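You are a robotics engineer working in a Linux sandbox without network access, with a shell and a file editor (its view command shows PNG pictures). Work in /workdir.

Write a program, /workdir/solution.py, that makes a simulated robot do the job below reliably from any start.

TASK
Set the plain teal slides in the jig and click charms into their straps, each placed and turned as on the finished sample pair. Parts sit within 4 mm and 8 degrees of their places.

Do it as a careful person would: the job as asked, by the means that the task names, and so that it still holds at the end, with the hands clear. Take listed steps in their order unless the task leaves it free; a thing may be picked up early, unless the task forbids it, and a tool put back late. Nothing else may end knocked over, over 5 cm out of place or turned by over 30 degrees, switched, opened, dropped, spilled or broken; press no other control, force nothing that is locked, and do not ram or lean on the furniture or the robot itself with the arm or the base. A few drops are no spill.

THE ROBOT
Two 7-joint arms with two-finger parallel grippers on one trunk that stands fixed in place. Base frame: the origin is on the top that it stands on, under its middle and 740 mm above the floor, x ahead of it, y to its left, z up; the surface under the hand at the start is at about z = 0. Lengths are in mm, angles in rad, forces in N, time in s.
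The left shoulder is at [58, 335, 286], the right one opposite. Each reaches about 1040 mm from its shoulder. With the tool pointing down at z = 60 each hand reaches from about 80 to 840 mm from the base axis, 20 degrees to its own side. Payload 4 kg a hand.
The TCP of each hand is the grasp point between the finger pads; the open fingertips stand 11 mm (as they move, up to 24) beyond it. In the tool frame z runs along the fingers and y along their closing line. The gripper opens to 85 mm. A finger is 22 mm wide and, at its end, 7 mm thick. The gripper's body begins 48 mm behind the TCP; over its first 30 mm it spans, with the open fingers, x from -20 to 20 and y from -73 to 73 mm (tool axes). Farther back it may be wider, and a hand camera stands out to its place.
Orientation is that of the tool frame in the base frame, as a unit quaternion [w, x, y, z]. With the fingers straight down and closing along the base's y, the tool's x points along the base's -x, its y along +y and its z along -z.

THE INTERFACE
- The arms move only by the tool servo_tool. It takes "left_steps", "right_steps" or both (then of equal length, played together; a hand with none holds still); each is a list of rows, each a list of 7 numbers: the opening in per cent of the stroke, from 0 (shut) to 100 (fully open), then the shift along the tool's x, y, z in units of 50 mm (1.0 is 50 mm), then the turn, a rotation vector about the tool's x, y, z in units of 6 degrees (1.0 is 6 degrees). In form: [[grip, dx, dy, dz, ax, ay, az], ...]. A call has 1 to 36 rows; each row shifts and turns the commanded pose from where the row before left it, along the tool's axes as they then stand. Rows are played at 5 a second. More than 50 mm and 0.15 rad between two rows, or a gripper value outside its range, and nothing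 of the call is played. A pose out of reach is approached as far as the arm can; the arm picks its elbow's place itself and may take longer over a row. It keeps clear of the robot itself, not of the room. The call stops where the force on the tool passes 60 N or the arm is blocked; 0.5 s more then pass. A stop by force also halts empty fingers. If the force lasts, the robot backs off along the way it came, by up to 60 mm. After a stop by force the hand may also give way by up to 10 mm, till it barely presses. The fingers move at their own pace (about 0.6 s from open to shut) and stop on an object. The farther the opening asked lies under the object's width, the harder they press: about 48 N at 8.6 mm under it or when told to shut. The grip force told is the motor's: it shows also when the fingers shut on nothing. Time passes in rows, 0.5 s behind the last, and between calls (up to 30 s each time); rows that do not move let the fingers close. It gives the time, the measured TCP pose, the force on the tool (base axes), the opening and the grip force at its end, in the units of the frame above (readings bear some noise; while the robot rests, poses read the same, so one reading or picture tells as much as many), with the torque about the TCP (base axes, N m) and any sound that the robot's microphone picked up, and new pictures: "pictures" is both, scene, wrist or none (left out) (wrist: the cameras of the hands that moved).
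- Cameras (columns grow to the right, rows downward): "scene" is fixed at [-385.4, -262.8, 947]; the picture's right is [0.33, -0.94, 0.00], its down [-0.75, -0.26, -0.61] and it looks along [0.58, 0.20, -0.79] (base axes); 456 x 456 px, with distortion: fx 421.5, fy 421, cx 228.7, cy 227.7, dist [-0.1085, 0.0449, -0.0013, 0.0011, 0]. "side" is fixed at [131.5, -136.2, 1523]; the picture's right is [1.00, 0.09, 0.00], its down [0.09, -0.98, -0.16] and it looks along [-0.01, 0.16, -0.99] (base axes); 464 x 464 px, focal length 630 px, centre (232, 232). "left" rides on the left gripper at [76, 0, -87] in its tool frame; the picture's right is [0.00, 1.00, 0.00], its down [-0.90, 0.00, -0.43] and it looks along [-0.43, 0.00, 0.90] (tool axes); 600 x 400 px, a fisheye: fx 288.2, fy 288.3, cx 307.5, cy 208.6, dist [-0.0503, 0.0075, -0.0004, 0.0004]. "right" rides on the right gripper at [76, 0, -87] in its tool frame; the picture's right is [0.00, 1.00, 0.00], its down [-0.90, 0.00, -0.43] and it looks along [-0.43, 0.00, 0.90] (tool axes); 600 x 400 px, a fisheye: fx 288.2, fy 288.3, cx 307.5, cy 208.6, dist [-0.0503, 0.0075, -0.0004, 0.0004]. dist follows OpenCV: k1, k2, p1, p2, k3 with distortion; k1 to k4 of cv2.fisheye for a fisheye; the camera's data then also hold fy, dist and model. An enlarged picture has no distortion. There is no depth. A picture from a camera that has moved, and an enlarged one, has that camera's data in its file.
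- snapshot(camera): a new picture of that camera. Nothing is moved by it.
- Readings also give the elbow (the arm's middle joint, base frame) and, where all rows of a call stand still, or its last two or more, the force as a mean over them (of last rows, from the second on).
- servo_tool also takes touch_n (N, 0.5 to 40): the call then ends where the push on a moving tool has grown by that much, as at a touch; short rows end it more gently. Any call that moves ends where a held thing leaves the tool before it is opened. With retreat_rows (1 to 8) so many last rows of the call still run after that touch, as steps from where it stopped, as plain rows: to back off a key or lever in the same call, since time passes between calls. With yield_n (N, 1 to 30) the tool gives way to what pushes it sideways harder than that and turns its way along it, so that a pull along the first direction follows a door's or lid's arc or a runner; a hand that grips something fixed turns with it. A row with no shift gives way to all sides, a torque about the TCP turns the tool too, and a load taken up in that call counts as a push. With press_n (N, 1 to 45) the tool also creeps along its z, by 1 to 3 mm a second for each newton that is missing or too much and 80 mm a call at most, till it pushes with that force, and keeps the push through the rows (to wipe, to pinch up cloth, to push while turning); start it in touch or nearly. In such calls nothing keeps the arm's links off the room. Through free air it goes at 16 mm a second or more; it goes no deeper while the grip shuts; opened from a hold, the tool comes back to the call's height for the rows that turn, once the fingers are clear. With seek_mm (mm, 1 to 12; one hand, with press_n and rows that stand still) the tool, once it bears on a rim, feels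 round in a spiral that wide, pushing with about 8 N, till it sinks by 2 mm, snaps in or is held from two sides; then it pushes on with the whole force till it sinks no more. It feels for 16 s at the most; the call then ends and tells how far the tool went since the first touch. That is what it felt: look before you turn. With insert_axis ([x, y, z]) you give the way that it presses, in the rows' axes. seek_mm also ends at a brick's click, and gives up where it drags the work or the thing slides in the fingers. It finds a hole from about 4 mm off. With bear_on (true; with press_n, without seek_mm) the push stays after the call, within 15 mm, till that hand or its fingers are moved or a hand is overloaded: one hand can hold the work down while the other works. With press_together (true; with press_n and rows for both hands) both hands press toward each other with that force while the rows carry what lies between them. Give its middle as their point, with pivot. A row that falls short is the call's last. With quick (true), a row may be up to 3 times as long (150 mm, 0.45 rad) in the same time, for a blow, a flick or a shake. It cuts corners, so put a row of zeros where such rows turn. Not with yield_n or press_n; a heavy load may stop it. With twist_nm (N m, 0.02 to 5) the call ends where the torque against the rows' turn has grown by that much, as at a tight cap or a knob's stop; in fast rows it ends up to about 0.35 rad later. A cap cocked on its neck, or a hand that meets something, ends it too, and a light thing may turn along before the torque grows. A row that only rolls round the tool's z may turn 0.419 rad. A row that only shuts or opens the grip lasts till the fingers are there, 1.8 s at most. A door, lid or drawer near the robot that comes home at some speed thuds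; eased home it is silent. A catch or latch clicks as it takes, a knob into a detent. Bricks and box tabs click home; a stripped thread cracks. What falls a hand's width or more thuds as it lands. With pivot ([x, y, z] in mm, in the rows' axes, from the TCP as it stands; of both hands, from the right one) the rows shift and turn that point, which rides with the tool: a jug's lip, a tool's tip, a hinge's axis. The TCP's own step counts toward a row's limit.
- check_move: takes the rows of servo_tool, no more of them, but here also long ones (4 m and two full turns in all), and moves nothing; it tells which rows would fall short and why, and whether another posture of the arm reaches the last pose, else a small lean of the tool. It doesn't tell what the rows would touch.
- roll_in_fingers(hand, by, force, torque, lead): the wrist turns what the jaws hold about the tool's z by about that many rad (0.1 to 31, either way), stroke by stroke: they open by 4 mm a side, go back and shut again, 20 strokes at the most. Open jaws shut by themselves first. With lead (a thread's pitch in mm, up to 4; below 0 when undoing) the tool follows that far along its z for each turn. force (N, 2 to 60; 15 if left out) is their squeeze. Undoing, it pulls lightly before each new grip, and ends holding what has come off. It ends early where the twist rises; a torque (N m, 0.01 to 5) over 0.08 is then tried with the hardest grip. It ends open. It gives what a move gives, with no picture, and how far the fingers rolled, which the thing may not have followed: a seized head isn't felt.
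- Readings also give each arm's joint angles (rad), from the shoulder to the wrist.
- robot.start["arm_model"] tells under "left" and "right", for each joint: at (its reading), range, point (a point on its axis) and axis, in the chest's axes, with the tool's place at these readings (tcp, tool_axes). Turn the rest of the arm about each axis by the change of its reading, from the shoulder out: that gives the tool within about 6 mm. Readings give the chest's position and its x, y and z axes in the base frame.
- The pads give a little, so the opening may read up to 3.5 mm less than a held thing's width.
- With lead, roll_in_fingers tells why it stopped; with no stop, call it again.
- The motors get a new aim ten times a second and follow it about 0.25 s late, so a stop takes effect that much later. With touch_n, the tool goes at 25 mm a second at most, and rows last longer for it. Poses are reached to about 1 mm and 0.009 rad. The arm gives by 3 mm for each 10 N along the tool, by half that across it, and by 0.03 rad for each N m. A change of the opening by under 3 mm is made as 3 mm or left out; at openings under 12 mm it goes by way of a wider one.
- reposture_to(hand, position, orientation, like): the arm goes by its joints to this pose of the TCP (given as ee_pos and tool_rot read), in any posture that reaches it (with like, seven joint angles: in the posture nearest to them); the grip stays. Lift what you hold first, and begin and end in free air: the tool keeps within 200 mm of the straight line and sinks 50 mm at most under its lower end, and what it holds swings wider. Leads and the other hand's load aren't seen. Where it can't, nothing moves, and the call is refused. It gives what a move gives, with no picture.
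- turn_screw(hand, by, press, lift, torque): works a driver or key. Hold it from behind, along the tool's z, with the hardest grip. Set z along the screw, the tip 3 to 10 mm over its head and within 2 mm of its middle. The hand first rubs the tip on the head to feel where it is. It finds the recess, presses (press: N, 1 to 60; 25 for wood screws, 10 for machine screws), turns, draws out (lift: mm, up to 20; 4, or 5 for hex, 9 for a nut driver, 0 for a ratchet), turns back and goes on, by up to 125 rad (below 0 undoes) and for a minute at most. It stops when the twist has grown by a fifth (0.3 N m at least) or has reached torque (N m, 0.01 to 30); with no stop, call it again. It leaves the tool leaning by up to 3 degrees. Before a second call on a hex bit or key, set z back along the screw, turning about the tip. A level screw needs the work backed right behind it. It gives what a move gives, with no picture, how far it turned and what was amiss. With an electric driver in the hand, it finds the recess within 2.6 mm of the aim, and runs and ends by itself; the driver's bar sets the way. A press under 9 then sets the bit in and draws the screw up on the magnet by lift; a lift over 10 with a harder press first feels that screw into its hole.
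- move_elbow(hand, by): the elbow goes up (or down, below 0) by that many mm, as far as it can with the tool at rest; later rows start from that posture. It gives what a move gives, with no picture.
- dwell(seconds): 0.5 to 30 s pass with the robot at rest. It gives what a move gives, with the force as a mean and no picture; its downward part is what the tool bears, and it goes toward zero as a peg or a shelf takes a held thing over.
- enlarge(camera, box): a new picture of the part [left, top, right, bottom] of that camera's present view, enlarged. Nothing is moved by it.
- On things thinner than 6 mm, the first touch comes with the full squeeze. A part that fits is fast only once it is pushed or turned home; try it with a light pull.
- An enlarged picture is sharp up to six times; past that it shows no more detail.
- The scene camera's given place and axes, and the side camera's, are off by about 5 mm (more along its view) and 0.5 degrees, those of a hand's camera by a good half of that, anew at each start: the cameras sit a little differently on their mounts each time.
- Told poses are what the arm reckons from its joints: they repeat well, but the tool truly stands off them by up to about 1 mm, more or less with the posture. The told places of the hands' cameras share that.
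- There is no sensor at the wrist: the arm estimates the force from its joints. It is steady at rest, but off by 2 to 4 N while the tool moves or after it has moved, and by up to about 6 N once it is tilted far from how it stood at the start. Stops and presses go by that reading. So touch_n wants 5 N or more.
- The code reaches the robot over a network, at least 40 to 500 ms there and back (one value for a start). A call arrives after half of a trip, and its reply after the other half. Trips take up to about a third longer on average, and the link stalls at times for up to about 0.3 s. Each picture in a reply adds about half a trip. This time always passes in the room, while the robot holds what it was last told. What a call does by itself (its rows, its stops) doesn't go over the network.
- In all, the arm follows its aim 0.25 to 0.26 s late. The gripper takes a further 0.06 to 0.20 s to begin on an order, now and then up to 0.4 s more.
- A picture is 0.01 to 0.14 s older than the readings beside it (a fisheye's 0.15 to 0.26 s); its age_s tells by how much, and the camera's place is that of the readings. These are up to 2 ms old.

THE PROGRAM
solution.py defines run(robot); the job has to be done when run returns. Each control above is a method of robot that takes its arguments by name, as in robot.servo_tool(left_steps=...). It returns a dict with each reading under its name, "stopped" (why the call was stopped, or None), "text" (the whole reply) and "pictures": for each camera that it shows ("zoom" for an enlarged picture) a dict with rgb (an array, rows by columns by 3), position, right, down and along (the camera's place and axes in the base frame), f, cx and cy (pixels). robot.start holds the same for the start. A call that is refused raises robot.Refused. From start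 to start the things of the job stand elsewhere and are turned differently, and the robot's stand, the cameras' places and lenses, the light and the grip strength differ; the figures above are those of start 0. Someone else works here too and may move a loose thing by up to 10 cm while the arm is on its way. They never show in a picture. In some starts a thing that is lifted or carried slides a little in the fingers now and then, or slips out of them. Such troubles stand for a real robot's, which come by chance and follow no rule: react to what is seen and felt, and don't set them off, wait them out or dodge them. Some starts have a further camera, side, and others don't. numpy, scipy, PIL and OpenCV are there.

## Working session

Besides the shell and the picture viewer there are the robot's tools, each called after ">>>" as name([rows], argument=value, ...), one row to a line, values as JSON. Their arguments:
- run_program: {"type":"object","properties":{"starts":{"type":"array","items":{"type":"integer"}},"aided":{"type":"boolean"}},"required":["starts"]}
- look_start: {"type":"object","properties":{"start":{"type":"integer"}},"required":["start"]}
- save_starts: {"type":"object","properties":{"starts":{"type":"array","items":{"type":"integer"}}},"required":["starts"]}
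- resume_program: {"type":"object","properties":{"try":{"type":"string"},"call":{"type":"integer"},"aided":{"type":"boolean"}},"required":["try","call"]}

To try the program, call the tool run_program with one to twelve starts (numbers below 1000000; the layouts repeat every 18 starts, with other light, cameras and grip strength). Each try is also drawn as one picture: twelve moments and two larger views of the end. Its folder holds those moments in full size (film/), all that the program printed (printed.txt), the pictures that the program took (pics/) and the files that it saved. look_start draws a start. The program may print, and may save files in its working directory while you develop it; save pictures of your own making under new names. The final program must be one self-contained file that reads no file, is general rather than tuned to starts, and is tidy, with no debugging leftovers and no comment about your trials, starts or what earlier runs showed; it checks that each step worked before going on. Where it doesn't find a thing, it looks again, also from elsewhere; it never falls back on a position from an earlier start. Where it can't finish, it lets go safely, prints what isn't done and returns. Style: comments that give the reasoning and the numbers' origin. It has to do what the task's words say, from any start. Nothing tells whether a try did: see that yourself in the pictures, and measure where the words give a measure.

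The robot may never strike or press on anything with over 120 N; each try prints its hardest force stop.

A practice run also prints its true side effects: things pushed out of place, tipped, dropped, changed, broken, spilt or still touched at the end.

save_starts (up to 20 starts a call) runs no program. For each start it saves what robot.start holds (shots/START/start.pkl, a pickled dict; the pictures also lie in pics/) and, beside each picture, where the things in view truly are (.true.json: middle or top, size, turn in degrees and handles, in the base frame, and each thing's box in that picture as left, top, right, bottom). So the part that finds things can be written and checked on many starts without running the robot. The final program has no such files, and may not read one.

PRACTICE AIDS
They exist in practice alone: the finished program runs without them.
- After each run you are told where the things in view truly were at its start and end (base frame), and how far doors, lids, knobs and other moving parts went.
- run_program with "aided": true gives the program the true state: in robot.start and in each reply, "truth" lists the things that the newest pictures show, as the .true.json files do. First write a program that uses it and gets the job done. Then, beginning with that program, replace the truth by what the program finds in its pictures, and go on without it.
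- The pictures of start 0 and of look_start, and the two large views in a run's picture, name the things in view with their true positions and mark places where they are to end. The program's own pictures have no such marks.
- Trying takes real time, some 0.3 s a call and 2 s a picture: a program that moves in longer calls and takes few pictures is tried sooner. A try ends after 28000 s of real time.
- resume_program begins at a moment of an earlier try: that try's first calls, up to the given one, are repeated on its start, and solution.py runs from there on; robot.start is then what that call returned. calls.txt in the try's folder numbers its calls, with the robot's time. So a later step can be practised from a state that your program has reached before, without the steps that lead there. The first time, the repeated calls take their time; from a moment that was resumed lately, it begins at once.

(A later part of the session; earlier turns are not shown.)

```bash
cd /workdir; cat dev/p1_geom.py dev/p2_parts.py
```

```text
import re
from collections import namedtuple
from contextlib import nullcontext, suppress
from functools import cached_property, lru_cache, reduce
from itertools import chain, islice, product

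import cv2
import numpy as np
from numpy.lib.stride_tricks import sliding_window_view
from scipy.ndimage import gaussian_filter1d, maximum_filter1d
from scipy.spatial.distance import cdist
from scipy.spatial.transform import Rotation, Slerp

# ---------------------------------------------------------------------------------------------
# Geometry.  Lengths are in mm.  A pose is a 4 x 4 matrix; most helpers also take stacks of them.
# ---------------------------------------------------------------------------------------------

EX, EY, EZ = np.eye(3)
rad, deg = np.radians, np.degrees


def norm(v):
    return np.linalg.norm(v, axis=-1)


def unit(v):
    return v / np.maximum(norm(v), 1e-9)[..., None]


def turn(axis, angle):
    """Rotation matrices."""
    K = np.cross(np.eye(3), unit(np.asarray(axis, float))[..., None, :])
    a = np.asarray(angle, float)[..., None, None]
    return np.eye(3) + np.sin(a) * K + (1 - np.cos(a)) * (K @ K)


def pose_of(R=np.eye(3), p=(0, 0, 0)):
    p = np.asarray(p, float)
    T = np.zeros(np.broadcast_shapes(R.shape[:-2], p.shape[:-1]) + (4, 4))
    T[..., :3, :3], T[..., :3, 3], T[..., 3, 3] = R, p, 1
    return T


def shift(x, y, z):
    return pose_of(p=(x, y, z))


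def flat_pose(x, y, z, yaw):
    return pose_of(turn(EZ, yaw), (x, y, z))


def rot(T):
    return T[..., :3, :3]


def pos(T):
    return T[..., :3, 3]


def inv(T):
    return np.linalg.inv(T)


def carry(T, points):
    """Points (n x 3) taken from a pose's own frame to the frame that it is given in."""
    return points @ np.swapaxes(rot(T), -1, -2) + pos(T)[..., None, :]


def moved(T, by):
    return pose_of(rot(T), pos(T) + by)


def rotvec(R):
    return Rotation.from_matrix(R).as_rotvec()


def from_rotvec(v):
    return Rotation.from_rotvec(v).as_matrix()


def yaw_of(T):
    return np.arctan2(T[..., 1, 0], T[..., 0, 0])


def wrap(angle, period=2 * np.pi):
    return (angle + period / 2) % period - period / 2


def grid(*axes):
    return np.stack(np.meshgrid(*axes, indexing="ij"), -1).reshape(-1, len(axes))


def at_height(xy, z):
    return np.column_stack([xy, np.broadcast_to(z, len(xy))])


def circle(radius, centre=(0, 0), n=48):
    a = np.arange(n) * 2 * np.pi / n
    return np.column_stack([np.cos(a), np.sin(a)]) * radius + centre


def along(line, step, closed=True):
    """Evenly spaced points on a polyline, and its direction at each."""
    line = np.asarray(line, float)
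    if closed:
        line = np.vstack([line, line[:1]])
    run = np.r_[0, np.cumsum(norm(np.diff(line, axis=0)))]
    n = max(1, round(run[-1] / step))
    s = (np.arange(n) + 0.5) * run[-1] / n

    def point(at):
        return np.column_stack([np.interp(at, run, c) for c in line.T])

    return point(s), unit(point(s + step / 4) - point(s - step / 4))


def edges_of(lines, step, closed=True):
    """Several polylines as one array of rows [x, y, z, direction]."""
    return np.vstack([np.hstack(along(line, step, closed)) for line in lines])


def box_distance(points, low, high):
    """Signed distance of points from an axis-parallel box."""
    d = np.maximum(np.asarray(low) - points, points - np.asarray(high))
    return norm(np.maximum(d, 0)) + np.minimum(d.max(-1), 0)


# ---------------------------------------------------------------------------------------------
# The gripper and the parts.  Sizes are from the robot's description, or were measured on
# enlarged pictures from the hand cameras.
# ---------------------------------------------------------------------------------------------

STROKE = 85.0       # the gripper's widest opening
PAD_HALF = 11.0     # half a finger's width
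DOWN = np.diag([-1.0, 1.0, -1.0])   # fingers straight down, closing along the base's y


def fingertip(gap):
    """How far the tips stand beyond the TCP: they swing on 57.5 mm links, from 11 to 24.5 mm."""
    return np.sqrt(57.5 ** 2 - (gap / 2 - 5.5) ** 2) - 33


def gripper_boxes(gap):
    """The hand as boxes (low corner, high corner) in the tool frame; the first four are thin."""
    h, tip = gap / 2, fingertip(gap)
    finger = [((-PAD_HALF, h, tip - 37.5), (PAD_HALF, h + 7.5, tip)),     # pad
              ((-7.5, h + 6, tip - 40), (7.5, h + 13.5, tip - 6)),        # its backing
              ((-15, h + 1, tip - 60), (15, h + 33, tip - 39)),           # knuckle
              ((-20, min(h, 10), -92), (20, max(66, h + 33), -55))]       # links
    both = [box for (a, b) in finger
            for box in ((a, b), ((a[0], -b[1], a[2]), (b[0], -a[1], b[2])))]
    return np.array(both + [((-20, -42, -102), (20, 42, -48)),            # palm
                            ((-56, -17, -123), (-30, 17, -84)),           # connector
                            ((35, -15, -125), (98, 15, -83)),             # camera
                            ((30, -45, -170), (76, 45, -134))])           # wrist module


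def box_skin(low, high, step):
    axes = [np.linspace(a, b, int(np.ceil((b - a) / step)) + 1) for a, b in zip(low, high)]
    points = grid(*axes)
    return points[box_distance(points, low, high) > -1e-6]


@lru_cache(maxsize=None)
def gripper_skin(gap):
    """Rows [x, y, z, margin] on the hand: the fingers need little room, the rest gets more."""
    boxes = gripper_boxes(gap)
    fingers = np.vstack([box_skin(*box, 5.5) for box in boxes[:4]])
    body = np.vstack([box_skin(*box, 17) for box in boxes[4:]]
                     + [at_height(circle(38, n=14), z) for z in range(-102, -230, -25)])
    return np.vstack([at_height(fingers, 0), at_height(body, 4)])


def pad_edges(gap):
    """The edges of both pads that a hand's own camera sees sharply, in the tool frame."""
    h, tip, x = gap / 2, fingertip(gap), PAD_HALF
    lines = np.array([[(x, h + 1.54, tip - 36), (x, h + 1.54, tip - 6)],      # light strip, inside
                      [(x, h + 6.57, tip - 36), (x, h + 6.57, tip - 14)],     # and outside
                      [(x, h + 2, tip - 37.5), (x, h + 6, tip - 37.5)],       # its rear end
                      [(x - 1, h + 1, tip - 1.94), (x - 1, h + 6, tip - 1.94)],   # rounded tip
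                      [(-x, h, tip - 34), (-x, h, tip - 6)]])                 # far edge
    return edges_of([*lines, *(lines * (1, -1, 1))], 0.7, closed=False)


def spikes(n, outer, inner):
    """A star's outline, with one point up."""
    return circle(1, n=2 * n)[:, ::-1] * np.tile([outer, inner], n)[:, None]


HEAD = 9.0          # thickness of a charm's head
PEG = 8.0           # length of the peg under it
PEG_RADIUS = 3.0    # it tapers to 1.8 mm over its last 2 mm
EMBLEM = 0.7        # the emblem stands this far out of the face
MIDDLE = EZ * HEAD / 2


def sphere(n):
    """Evenly spread directions."""
    z, angle = np.linspace(-1, 1, 2 * n + 1)[1::2], np.arange(n) * np.pi * (3 - 5 ** 0.5)
    return at_height(np.column_stack([np.cos(angle), np.sin(angle)]) * np.sqrt(1 - z * z)[:, None], z)


SIGHTS = sphere(200)


class Outline:
    """A flat figure made of polygons, with a table of the signed distance from its border."""

    def __init__(self, pieces, half, scale, rounding=0.0):
        self.half, self.scale = half, scale     # the table's reach in mm, and its cells per mm
        cells = np.zeros((2 * half * scale + 1,) * 2, np.uint8)
        for piece in pieces:
            corners = np.round((np.array(piece) + half) * scale * 16).astype(np.int32)
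            cv2.fillPoly(cells, [corners], 1, shift=4)
        if rounding:
            disc = cv2.getStructuringElement(cv2.MORPH_ELLIPSE, (2 * round(rounding * scale) + 1,) * 2)
            cells = cv2.morphologyEx(cells, cv2.MORPH_OPEN, disc)
        inside, outside = (cv2.distanceTransform(c, cv2.DIST_L2, 0) for c in (cells, 1 - cells))
        self.table = (outside - inside) / scale

    def border(self, level=0.0):
        """The line at that distance from the border, counter-clockwise."""
        inside = (self.table < level).astype(np.uint8)
        contour = cv2.findContours(inside, cv2.RETR_EXTERNAL, cv2.CHAIN_APPROX_NONE)[0][0]
        return gaussian_filter1d(contour[::-1, 0] / self.scale - self.half, 2, 0, mode="wrap")

    def distance(self, xy):
        near = np.clip(xy, -self.half, self.half)
        cell = np.round((near + self.half) * self.scale).astype(int)
        return self.table[cell[..., 1], cell[..., 0]] + norm(xy - near)


class Shape:
    """A kind of charm.  Its frame: origin where the peg meets the head, z out of the face."""

    def __init__(self, name, pieces, emblem, symmetry, grips, rounding=0.0):
        self.name, self.symmetry, self.grips = name, symmetry, grips
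        self.figure = Outline(pieces, 16, 20, rounding)
        self.outline = self.figure.border()
        self.rim, heading = along(self.outline, 0.2)
        heading = unit(np.roll(self.rim, -1, 0) - np.roll(self.rim, 1, 0))
        self.outward = heading[:, ::-1] * (1, -1)
        self.bend = np.arccos(np.clip(np.sum(np.roll(heading, 2, 0) * np.roll(heading, -2, 0), 1),
                                      -1, 1))
        self.corners = (self.bend > 0.9) & (self.bend == maximum_filter1d(self.bend, 9, mode="wrap"))
        self.emblem = np.array(emblem)
        self.fixed_edges = np.vstack([
            edges_of([at_height(self.outline, z) for z in (0, HEAD)], 1.0),
            edges_of([at_height(self.emblem, HEAD + EMBLEM), at_height(circle(1.8), -PEG),
                      at_height(circle(PEG_RADIUS), 0)], 1.0)])
        self.skin = np.vstack([at_height(self.rim[::8], z) for z in (0, HEAD / 2, HEAD)]
                              + [at_height(circle(r, n=8), z)
                                 for r, z in ((1.8, -PEG), (PEG_RADIUS, 2 - PEG), (PEG_RADIUS, -3))]
                              + [at_height(self.emblem[::4], HEAD + EMBLEM)])

    def distance(self, points):
        """Signed distance (roughly) of points in the charm's frame from the charm."""
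        xy, z = points[..., :2], points[..., 2]
        head = np.maximum(self.figure.distance(xy), np.abs(z - HEAD / 2) - HEAD / 2)
        radius = np.interp(z, (-PEG, 2 - PEG), (1.8, PEG_RADIUS))
        return np.minimum(head, np.maximum(norm(xy) - radius, np.abs(z + PEG / 2 - 1) - PEG / 2 - 1))

    def edges_from(self, eye):
        """Creases and outlines that can be seen from a point given in the charm's frame."""
        facing = np.sum(self.outward * (eye[:2] - self.rim), 1) > 0
        upright = self.corners | ((facing != np.roll(facing, 1)) & (self.bend < 0.9))
        upright &= ~np.roll(upright, 1) & ~np.roll(upright, 2)
        walls = [(*xy, z, 0, 0, 1) for xy in self.rim[upright] for z in np.arange(1, HEAD)]
        side = np.cross(unit(eye * (1, 1, 0) + 1e-6), EZ)
        peg = edges_of([[s * 1.8 - PEG * EZ, s * PEG_RADIUS + (2 - PEG) * EZ, s * PEG_RADIUS]
                        for s in (side, -side)], 1.0, closed=False)
        e = np.vstack([self.fixed_edges, peg, np.reshape(walls, (-1, 6))])
        sight = unit(eye - e[:, :3])
        steps = np.array([0.5, 1, 1.7, 2.5, 3.5, 5, 6.5, 8, 10, 12, 14, 17, 20])
        clear = self.distance(e[:, None, :3] + sight[:, None] * steps[:, None]).min(1) > -0.17
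        return e[clear & (norm(np.cross(sight, e[:, 3:])) > 0.3)]

    @cached_property
    def looks(self):
        """For each line of sight, 80 of the edges that it shows, about the head's middle."""
        seen = [self.edges_from(200 * sight) for sight in SIGHTS]
        picks = [e[np.linspace(0, len(e) - 1, 80).astype(int)] for e in seen]
        return np.array(picks) - np.r_[MIDDLE, 0, 0, 0]

    @cached_property
    def attitudes(self):
        """All ways in which it can be turned, 15 degrees apart."""
        leans = np.array([turn(np.cross(EZ, sight), np.arccos(sight[2])) for sight in SIGHTS])
        spins = np.linspace(0, 2 * np.pi / self.symmetry, -(-24 // self.symmetry), endpoint=False)
        return (leans[:, None] @ turn(EZ, spins)).reshape(-1, 3, 3)

    def edges(self, view, pose):
        return self.edges_from(carry(inv(pose), view.eye[None])[0])


# Last come the closing lines (degrees from the charm's x) on which flat pads hold a head
# squarely, each with half the distance between the points that a pad touches there.  Where that
# is 0 the head is held between two bulges, which is less sure.
SHAPES = {shape.name: shape for shape in (
    Shape("heart", [circle(6.5, (5, 3.5)), circle(6.5, (-5, 3.5)),
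                    [(0, -11.5), (10.6, 0.4), (0, 4), (-10.6, 0.4)]],
          spikes(4, 3.7, 1.35), 1, {0: 0, 41.7: 1, 90: 5, 138.3: 1}),
    Shape("flower", [circle(7.2)] + [circle(4.35, c) for c in circle(7.25, n=6)[:, ::-1]],
          circle(4.0), 6, {30 * k: 0 if k % 2 else 3.6 for k in range(6)}),
    Shape("star", [spikes(5, 14.15, 6.98)],
          circle(3.05), 5, {18 * k: 6.8 if k % 2 else 0 for k in range(10)}, rounding=1.2),
    Shape("fish", [circle(np.array([8.95, 7.1]), (2.5, 0)), [(-11.45, 6.35), (-11.45, -6.35), (-4, 0)]],
          circle(1.9, (5.95, 1.75)), 1, {0: 1, 90: 1}))}

# A slide's frame: origin under its middle, x towards the toes.  The outline is that of the rim
# round the jig's left pocket, as rows [x, outer side, inner side]; a sole is 8.7 mm smaller.
RIM = np.array([(-116.4, 1, -1), (-114.7, 16.5, -15.5), (-110, 26.2, -25.3), (-102.5, 33.2, -32.2),
                (-88, 39.2, -38.3), (-72, 41.4, -40.5), (-44, 41.4, -39.9), (-27, 43.7, -40.8),
                (0, 47.6, -45.3), (23, 50.2, -49.4), (50, 51.1, -51.2), (75, 47.7, -49.4),
                (90, 42, -44.6), (100, 35.2, -38.8), (110, 23.5, -27.8), (114, 14, -19), (116.2, 0, -4)])
FOOT = Outline([np.vstack([RIM[:, :2], RIM[::-1, ::2]])], 125, 4)
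SOLE = -8.7
STRAP_TOP = 60.0
STRAP_ENDS = (-2.3, 68.5)
HOLES = at_height(grid((15, 51), (-15, 15)), STRAP_TOP)
HOLE_RADIUS = 3.35
```

```bash
cd /workdir; cat dev/p3_vision.py dev/p5_things.py
```

```text
# ---------------------------------------------------------------------------------------------
# Pictures
# ---------------------------------------------------------------------------------------------

def camera_pose(picture):
    axes = np.column_stack([picture[k] for k in ("right", "down", "along")])
    return pose_of(Rotation.from_matrix(axes).as_matrix(), picture["position"])


class View:
    """An enlarged (so undistorted) picture, with the pose of the camera that took it."""

    def __init__(self, picture, pose):
        self.rgb = cv2.GaussianBlur(picture["rgb"].astype(np.float32), (0, 0), 0.7)
        self.f, self.centre = picture["f"], np.array([picture["cx"], picture["cy"]]) - 0.5
        self.pose = pose

    @property
    def eye(self):
        return pos(self.pose)

    def pixel(self, points):
        local = (points - self.eye) @ rot(self.pose)
        return local[..., :2] / np.maximum(local[..., 2:], 1e-3) * self.f + self.centre

    def ray(self, pixel):
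        return unit(rot(self.pose) @ np.r_[pixel - self.centre, self.f])

    def shows(self, points):
        uv = self.pixel(points)
        return np.all((uv > 2) & (uv < np.array(self.rgb.shape[1::-1]) - 3), -1)

    def colours(self, points):
        """The picture's colours at a two-dimensional array of points."""
        uv = self.pixel(points).astype(np.float32)
        return cv2.remap(self.rgb, uv[..., 0], uv[..., 1], cv2.INTER_LINEAR,
                         borderMode=cv2.BORDER_REPLICATE)

    @cached_property
    def white(self):
        """The table's colour; in a wide view, that is most of what is light."""
        sound = self.rgb[self.rgb.max(2) < 250]     # burnt-out spots have lost their colour
        return np.median(sound[sound.min(1) >= np.percentile(sound.min(1), 60)], 0)

    def hsv(self, points):
        """Hue (-60 to 300 degrees), saturation and brightness, measured against the table."""
        rgb = self.colours(points) / self.white * self.shows(points)[..., None]
        hue, saturation, brightness = cv2.split(cv2.cvtColor(rgb.astype(np.float32), cv2.COLOR_RGB2HSV))
        return (hue + 60) % 360 - 60, saturation, brightness


class EdgeMap:
    """How near each spot of a picture is to an edge, for eight directions, in coarse cells."""

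    BORDER = 12     # empty cells round it, so that shifted outlines stay inside

    def __init__(self, view, cell):
        self.view, self.cell = view, cell       # cell: in pixels
        fine = cv2.resize(view.rgb, None, fx=3 / cell, fy=3 / cell, interpolation=cv2.INTER_AREA)
        gx, gy = (cv2.Scharr(fine, cv2.CV_32F, *d) / 16 for d in ((1, 0), (0, 1)))
        xx, xy, yy = (np.mean(a * b, 2) for a, b in ((gx, gx), (gx, gy), (gy, gy)))
        strength = np.hypot(xx - yy, 2 * xy)
        angle, strength = np.arctan2(2 * xy, xx - yy) + np.pi, strength / (strength + 9 ** 2)
        layers = []
        for k in range(8):
            layer = strength * np.maximum(np.cos(angle - k * np.pi / 4), 0) ** 2
            layer = cv2.GaussianBlur(cv2.dilate(layer, np.ones((3, 3))), (0, 0), 1.2)
            layers.append(np.pad(layer[1::3, 1::3], self.BORDER))
        self.layers = np.array(layers, np.float32)

    def match(self, points, directions, reach):
        """Slides each set of edges by up to reach cells; gives its best score and shift (px)."""
        uv = self.view.pixel(points)
        du, dv = np.moveaxis(self.view.pixel(points + directions) - uv, -1, 0)
        layer = np.round(np.arctan2(dv, du) * 8 / np.pi).astype(int) % 8
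        width = 2 * reach + 1
        windows = sliding_window_view(self.layers, (width, width), (1, 2))
        corner = np.floor((uv + 0.5) / self.cell).astype(int) + self.BORDER - reach
        u, v = np.moveaxis(np.clip(corner, 0, np.array(windows.shape[2:0:-1]) - 1), -1, 0)
        total = sum(windows[layer[:, i], v[:, i], u[:, i]] for i in range(u.shape[1]))
        total = total.reshape(len(points), -1) / u.shape[1]
        best = total.argmax(1)
        return total.max(1), (np.column_stack([best % width, best // width]) - reach) * self.cell


def meeting_point(views, pixels):
    """The point nearest to one ray from each view."""
    across = [np.eye(3) - np.outer(ray, ray) for ray in map(View.ray, views, pixels)]
    return np.linalg.solve(sum(across), sum(a @ view.eye for a, view in zip(across, views)))


def find_edges(view, points, directions, reach):
    """Looks across each expected edge for a step in colour, up to reach mm away.

    Returns the direction searched, the step's offset along it, and its contrast in grey levels.
    """
    across = unit(np.cross(points - view.eye, directions))
    pixel = np.median(norm(points - view.eye)) / view.f
    step = max(reach / 10, 0.7 * pixel)
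    n = max(3, round(reach / step))
    s = np.arange(-n - 1, n + 2) * step
    line = points[:, None] + across[:, None] * s[:, None]
    profile = sum(view.colours(line + directions[:, None] * k * step) for k in (-1.5, 0, 1.5)) / 3
    contrast = norm(profile[:, 2:] - profile[:, :-2]) / 3 ** 0.5
    peak = (contrast[:, 1:-1] >= contrast[:, :-2]) & (contrast[:, 1:-1] >= contrast[:, 2:])
    nearness = np.exp(-(s[2:-2] / (n * step)) ** 2)
    k = np.argmax(peak * contrast[:, 1:-1] / (contrast[:, 1:-1] + 15) * nearness, 1) + 1
    i = np.arange(len(points))
    a, b, c = contrast[i, k - 1], contrast[i, k], contrast[i, k + 1]
    offset = s[k + 1] + step * np.clip((c - a) / np.maximum(4 * b - 2 * a - 2 * c, 1e-6), -1, 1)
    return across, offset, b * peak[i, k - 1] * view.shows(points)


def fit_pose(edges, views, pose, reaches, doubt=(20, 1.0), prior=None):
    """Moves a pose until the thing's edges lie on those in the pictures.

    edges(view, pose) gives the edges that this view should show, in the thing's frame.  The
    search narrows by reaches (mm).  doubt is how far the prior pose may be off (mm, rad; one
    number each, or one per axis).  Returns the pose and the share of the edges that was found.
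    """
    prior = pose if prior is None else prior
    stiffness = np.r_[np.ones(3) / np.square(doubt[0]), np.ones(3) / np.square(doubt[1])]
    share = 0.0
    for reach in reaches:
        rows, offsets, weights = [], [], []
        for view in views:
            e = edges(view, pose)
            if len(e) < 4:
                continue
            points = carry(pose, e[:, :3])
            across, offset, contrast = find_edges(view, points, e[:, 3:] @ rot(pose).T, reach)
            rows.append(np.hstack([across, np.cross(points - pos(pose), across)]))
            offsets.append(offset)
            weights.append(contrast ** 2 / (contrast ** 2 + 5 ** 2))    # grain gives 1 to 3 levels
        if not rows:
            return pose, 0.0
        J, b, w0 = np.vstack(rows), np.concatenate(offsets), np.concatenate(weights)
        back = np.r_[pos(prior) - pos(pose), rotvec(rot(prior) @ rot(pose).T)]
        x = np.zeros(6)
        for scale in reach * np.array([0.8, 0.4, 0.3]):
            w = w0 / (1 + ((b - J @ x) / scale) ** 2) ** 2 / max(scale, 0.3) ** 2
            x = np.linalg.solve(J.T * w @ J + np.diag(stiffness), J.T @ (w * b) + stiffness * back)
        share = np.mean((w0 > 0.4) & (np.abs(b - J @ x) < reach / 2))
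        pose = pose_of(from_rotvec(x[3:]) @ rot(pose), pos(pose) + x[:3])
    return pose, share


def mount_error(view, gap):
    """Where a hand's camera really sits, from how it sees its own pads; and how well they fit.

    The view has the camera's told pose in the tool frame.  That is off by some millimetres, most
    of all along the line of sight.
    """
    edges, near = pad_edges(gap), EdgeMap(view, view.f / 130)
    offsets = grid(*[np.arange(-n, n + 0.1, step) for n, step in ((8, 0.8), (8, 0.8), (16, 2))])
    offsets = offsets @ rot(view.pose).T
    score = near.match(edges[::2, :3] + offsets[:, None], edges[::2, 3:], 0)[0]
    fits = [fit_pose(lambda *_: edges, [view], shift(*offset), (1, 0.6, 0.4, 0.4), (6, 0.008), np.eye(4))
            for offset in offsets[np.argsort(-score)[:12]]]
    pads, share = max(fits, key=lambda fit: fit[1])
    return inv(pads @ view.pose) @ view.pose, share


def search_flat(edges, view, centre, z):
    """Tries a thing that stands level at height z at all turns near a point; the best fit first."""
    yaws = rad(np.arange(0, 360, 3))
    poses = flat_pose(*centre[:2], z, yaws)
    e, distance = edges(view, poses[0]), norm(view.eye - centre)
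    near = EdgeMap(view, 3 * view.f / distance)
    score, by = near.match(carry(poses, e[:, :3]), carry(pose_of(rot(poses)), e[:, 3:]), 8)
    fits = []
    for _ in range(4):
        i = np.argmax(score)
        ray = view.ray(view.pixel(centre) + by[i])
        pose = moved(poses[i], view.eye + ray * (centre - view.eye)[2] / ray[2] - centre)
        fits.append(fit_pose(edges, [view], pose, (6, 4, 2.5, 1.5, 1.5), ((20, 20, 0.01), (1e-4, 1e-4, 0.2))))
        score[np.abs(wrap(yaws - yaws[i])) < rad(12)] = 0
    return sorted(fits, key=lambda fit: -fit[1])


def search_charm(shape, views, centre, upright=False):
    """Tries a shape in all attitudes within 8 mm of a point; gives the likeliest fits."""
    R, total, spots = shape.attitudes, 0, []
    if upright:
        R = turn(EZ, rad(np.arange(0, 360, 10)))
    for view in views:
        e = shape.looks[np.argmax((view.eye - centre) @ R @ SIGHTS.T, 1)]
        near = EdgeMap(view, view.f / norm(view.eye - centre))
        score, by = near.match(carry(pose_of(R, centre), e[..., :3]), carry(pose_of(R), e[..., 3:]), 8)
        total, spots = total + score, spots + [by + view.pixel(centre)]
    fits = []
    for _ in range(2 if upright else 8):
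        i = np.argmax(total)
        pose = pose_of(R[i], meeting_point(views, [spot[i] for spot in spots]) - R[i] @ MIDDLE)
        fits.append(fit_pose(shape.edges, views, pose, (2.5, 1.5, 1, 0.6)))
        total[np.einsum("nij,ij->n", R, R[i]) > 1 + 2 * np.cos(rad(25))] = 0
    return fits


# ---------------------------------------------------------------------------------------------
# The things of the job: their bulk, and the edges that they show
# ---------------------------------------------------------------------------------------------

MAT = 3.0       # thickness of the mat under the sample pair


def rectangle(x, y):
    return np.array([(x, y), (-x, y), (-x, -y), (x, -y)])


def rings(centres, radius):
    return edges_of([at_height(circle(radius), 0) + centre for centre in centres], 0.8)


class Charm(Solid):
    def __init__(self, shape, pose):
        super().__init__(pose, (-13, -13, -PEG), (13, 13, HEAD + EMBLEM))
        self.shape, self.skin = shape, shape.skin
        self.distance, self.edges = shape.distance, shape.edges
        self.name = f"{shape.name} charm"


class Slide(Solid):
    FEET = {1: "LEFT", -1: "RIGHT"}     # by side: the sign of y in the jig's frame
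    FOOTBED, LIP = 21.0, 28.0

    def __init__(self, pose, side=1):
        super().__init__(pose, (-108, -44, 0), (108, 44, STRAP_TOP))
        self.side, self.name = side, f"{self.FEET[side].lower()} slide"
        self.squash = 1.0       # a grip shortens it by this factor, about the strap's middle
        self.sole, heading = along(FOOT.border(SOLE) * (1, side), 3)
        self.outward = unit(heading[:, ::-1] * (side, -side))
        self.skin = np.vstack([at_height(self.sole[::4], z) for z in (0, self.LIP)])
        self.strap = np.vstack([rings(HOLES, HOLE_RADIUS),
                                edges_of([at_height([(x, -28), (x, 28)], STRAP_TOP)
                                          for x in STRAP_ENDS], 2, closed=False)])

    def distance(self, points):
        inward = FOOT.distance(points[:, :2] * (1, self.side)) - SOLE
        top = np.where(inward < -12, self.FOOTBED, self.LIP)
        strap = box_distance(points, (STRAP_ENDS[0], -44, 0), (STRAP_ENDS[1], 44, STRAP_TOP))
        return np.minimum(np.maximum(inward, points[:, 2] - top), strap)

    def edges(self, view, pose):
        """The sole's outline is its rounded lip, or its foot where the wall faces the camera."""
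        eye = carry(inv(pose), view.eye[None])[0]
        facing = np.sum(self.outward * (eye[:2] - self.sole), 1) > 0
        sole = np.column_stack([self.sole, np.where(facing, 5, 23),
                                at_height(self.outward[:, ::-1] * (-1, 1), 0)])
        x_at_strap = sole[:, 0] + (eye[0] - sole[:, 0]) * (STRAP_TOP - sole[:, 2]) / (eye[2] - sole[:, 2])
        spans = np.sort([sole[:, 0], x_at_strap], 0)
        e = np.vstack([self.strap, sole[(spans[1] < STRAP_ENDS[0] - 5) | (spans[0] > STRAP_ENDS[1] + 5)]])
        e[:, 0] += (1 - self.squash) * (np.mean(STRAP_ENDS) - e[:, 0])
        return e

    def read_foot(self, view):
        """The side, from the word printed across the heel (32 by 8 mm); None if there is none."""
        place = at_height(grid(np.arange(-74, -91, -0.25), np.arange(21, -21, -0.25)), self.FOOTBED)
        ink = -view.colours(carry(self.pose, place).reshape(68, -1, 3))[..., 1]
        ink -= cv2.GaussianBlur(ink, (0, 0), 10)

        def likeness(word):
            letters = cv2.putText(np.zeros((120, 400), np.uint8), word, (10, 90), 0, 3, 255, 11)
            x, y, w, h = cv2.boundingRect(letters)
            letters = cv2.resize(letters[y:y + h, x:x + w], (128, 32), interpolation=cv2.INTER_AREA)
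            return cv2.matchTemplate(ink, letters.astype(np.float32), cv2.TM_CCOEFF_NORMED).max()

        # The right word gives about 0.8, the other one less than 0.3.
        return next((side for side, word in self.FEET.items() if likeness(word) > 0.55), None)


class Jig(Solid):
    """A 9 mm board with a 5 mm rim round each pocket; x towards the toes."""

    TOP, RIM_TOP, RIM_WIDTH, POCKET = 9.0, 14.0, 7.0, 53.0

    def __init__(self, pose):
        super().__init__(pose, (-122, -120, 0), (122, 120, self.RIM_TOP))

    def rims(self, level):
        return [at_height((FOOT.border(level) + (0, self.POCKET)) * (1, side), self.RIM_TOP - 1)
                for side in Slide.FEET]

    def edges(self, *_):
        """The edges are bevelled, so they show a little inside the bulk."""
        return edges_of([at_height(rectangle(121.3, 119.3), self.TOP), *self.rims(-0.7), *self.rims(-7.3)], 4)

    def pocket(self, side):
        return self.pose @ shift(0, side * self.POCKET, self.TOP)

    def distance(self, points):
        xy = np.column_stack([points[:, 0], np.abs(points[:, 1]) - self.POCKET])
        rim = np.abs(FOOT.distance(xy) + self.RIM_WIDTH / 2) - self.RIM_WIDTH / 2
        return np.minimum(box_distance(points, self.low, (*self.high[:2], self.TOP)),
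                          np.maximum(rim, points[:, 2] - self.RIM_TOP))


class Rack(Solid):
    """A block with ten holes, in which a charm stands upright."""

    TOP = 14.0
    HOLES = at_height(grid(np.arange(-100, 101, 50), (-25, 25)), TOP)

    def __init__(self, pose):
        super().__init__(pose, (-128, -55, 0), (128, 55, self.TOP))

    def edges(self, *_):
        return np.vstack([edges_of([at_height(rectangle(*self.high[:2]), self.TOP)], 4),
                          rings(self.HOLES, 3.6)])


class Sign(Solid):
    """A tent card.  Only its red word stands out, so this covers it facing either way."""

    def __init__(self, pose):
        super().__init__(pose, (-86, -52, 0), (86, 52, 95))

    def distance(self, points):
        slope = 0.94 * (np.abs(points[:, 1]) - self.high[1]) + 0.34 * points[:, 2]
        return np.maximum(super().distance(points), slope)
```

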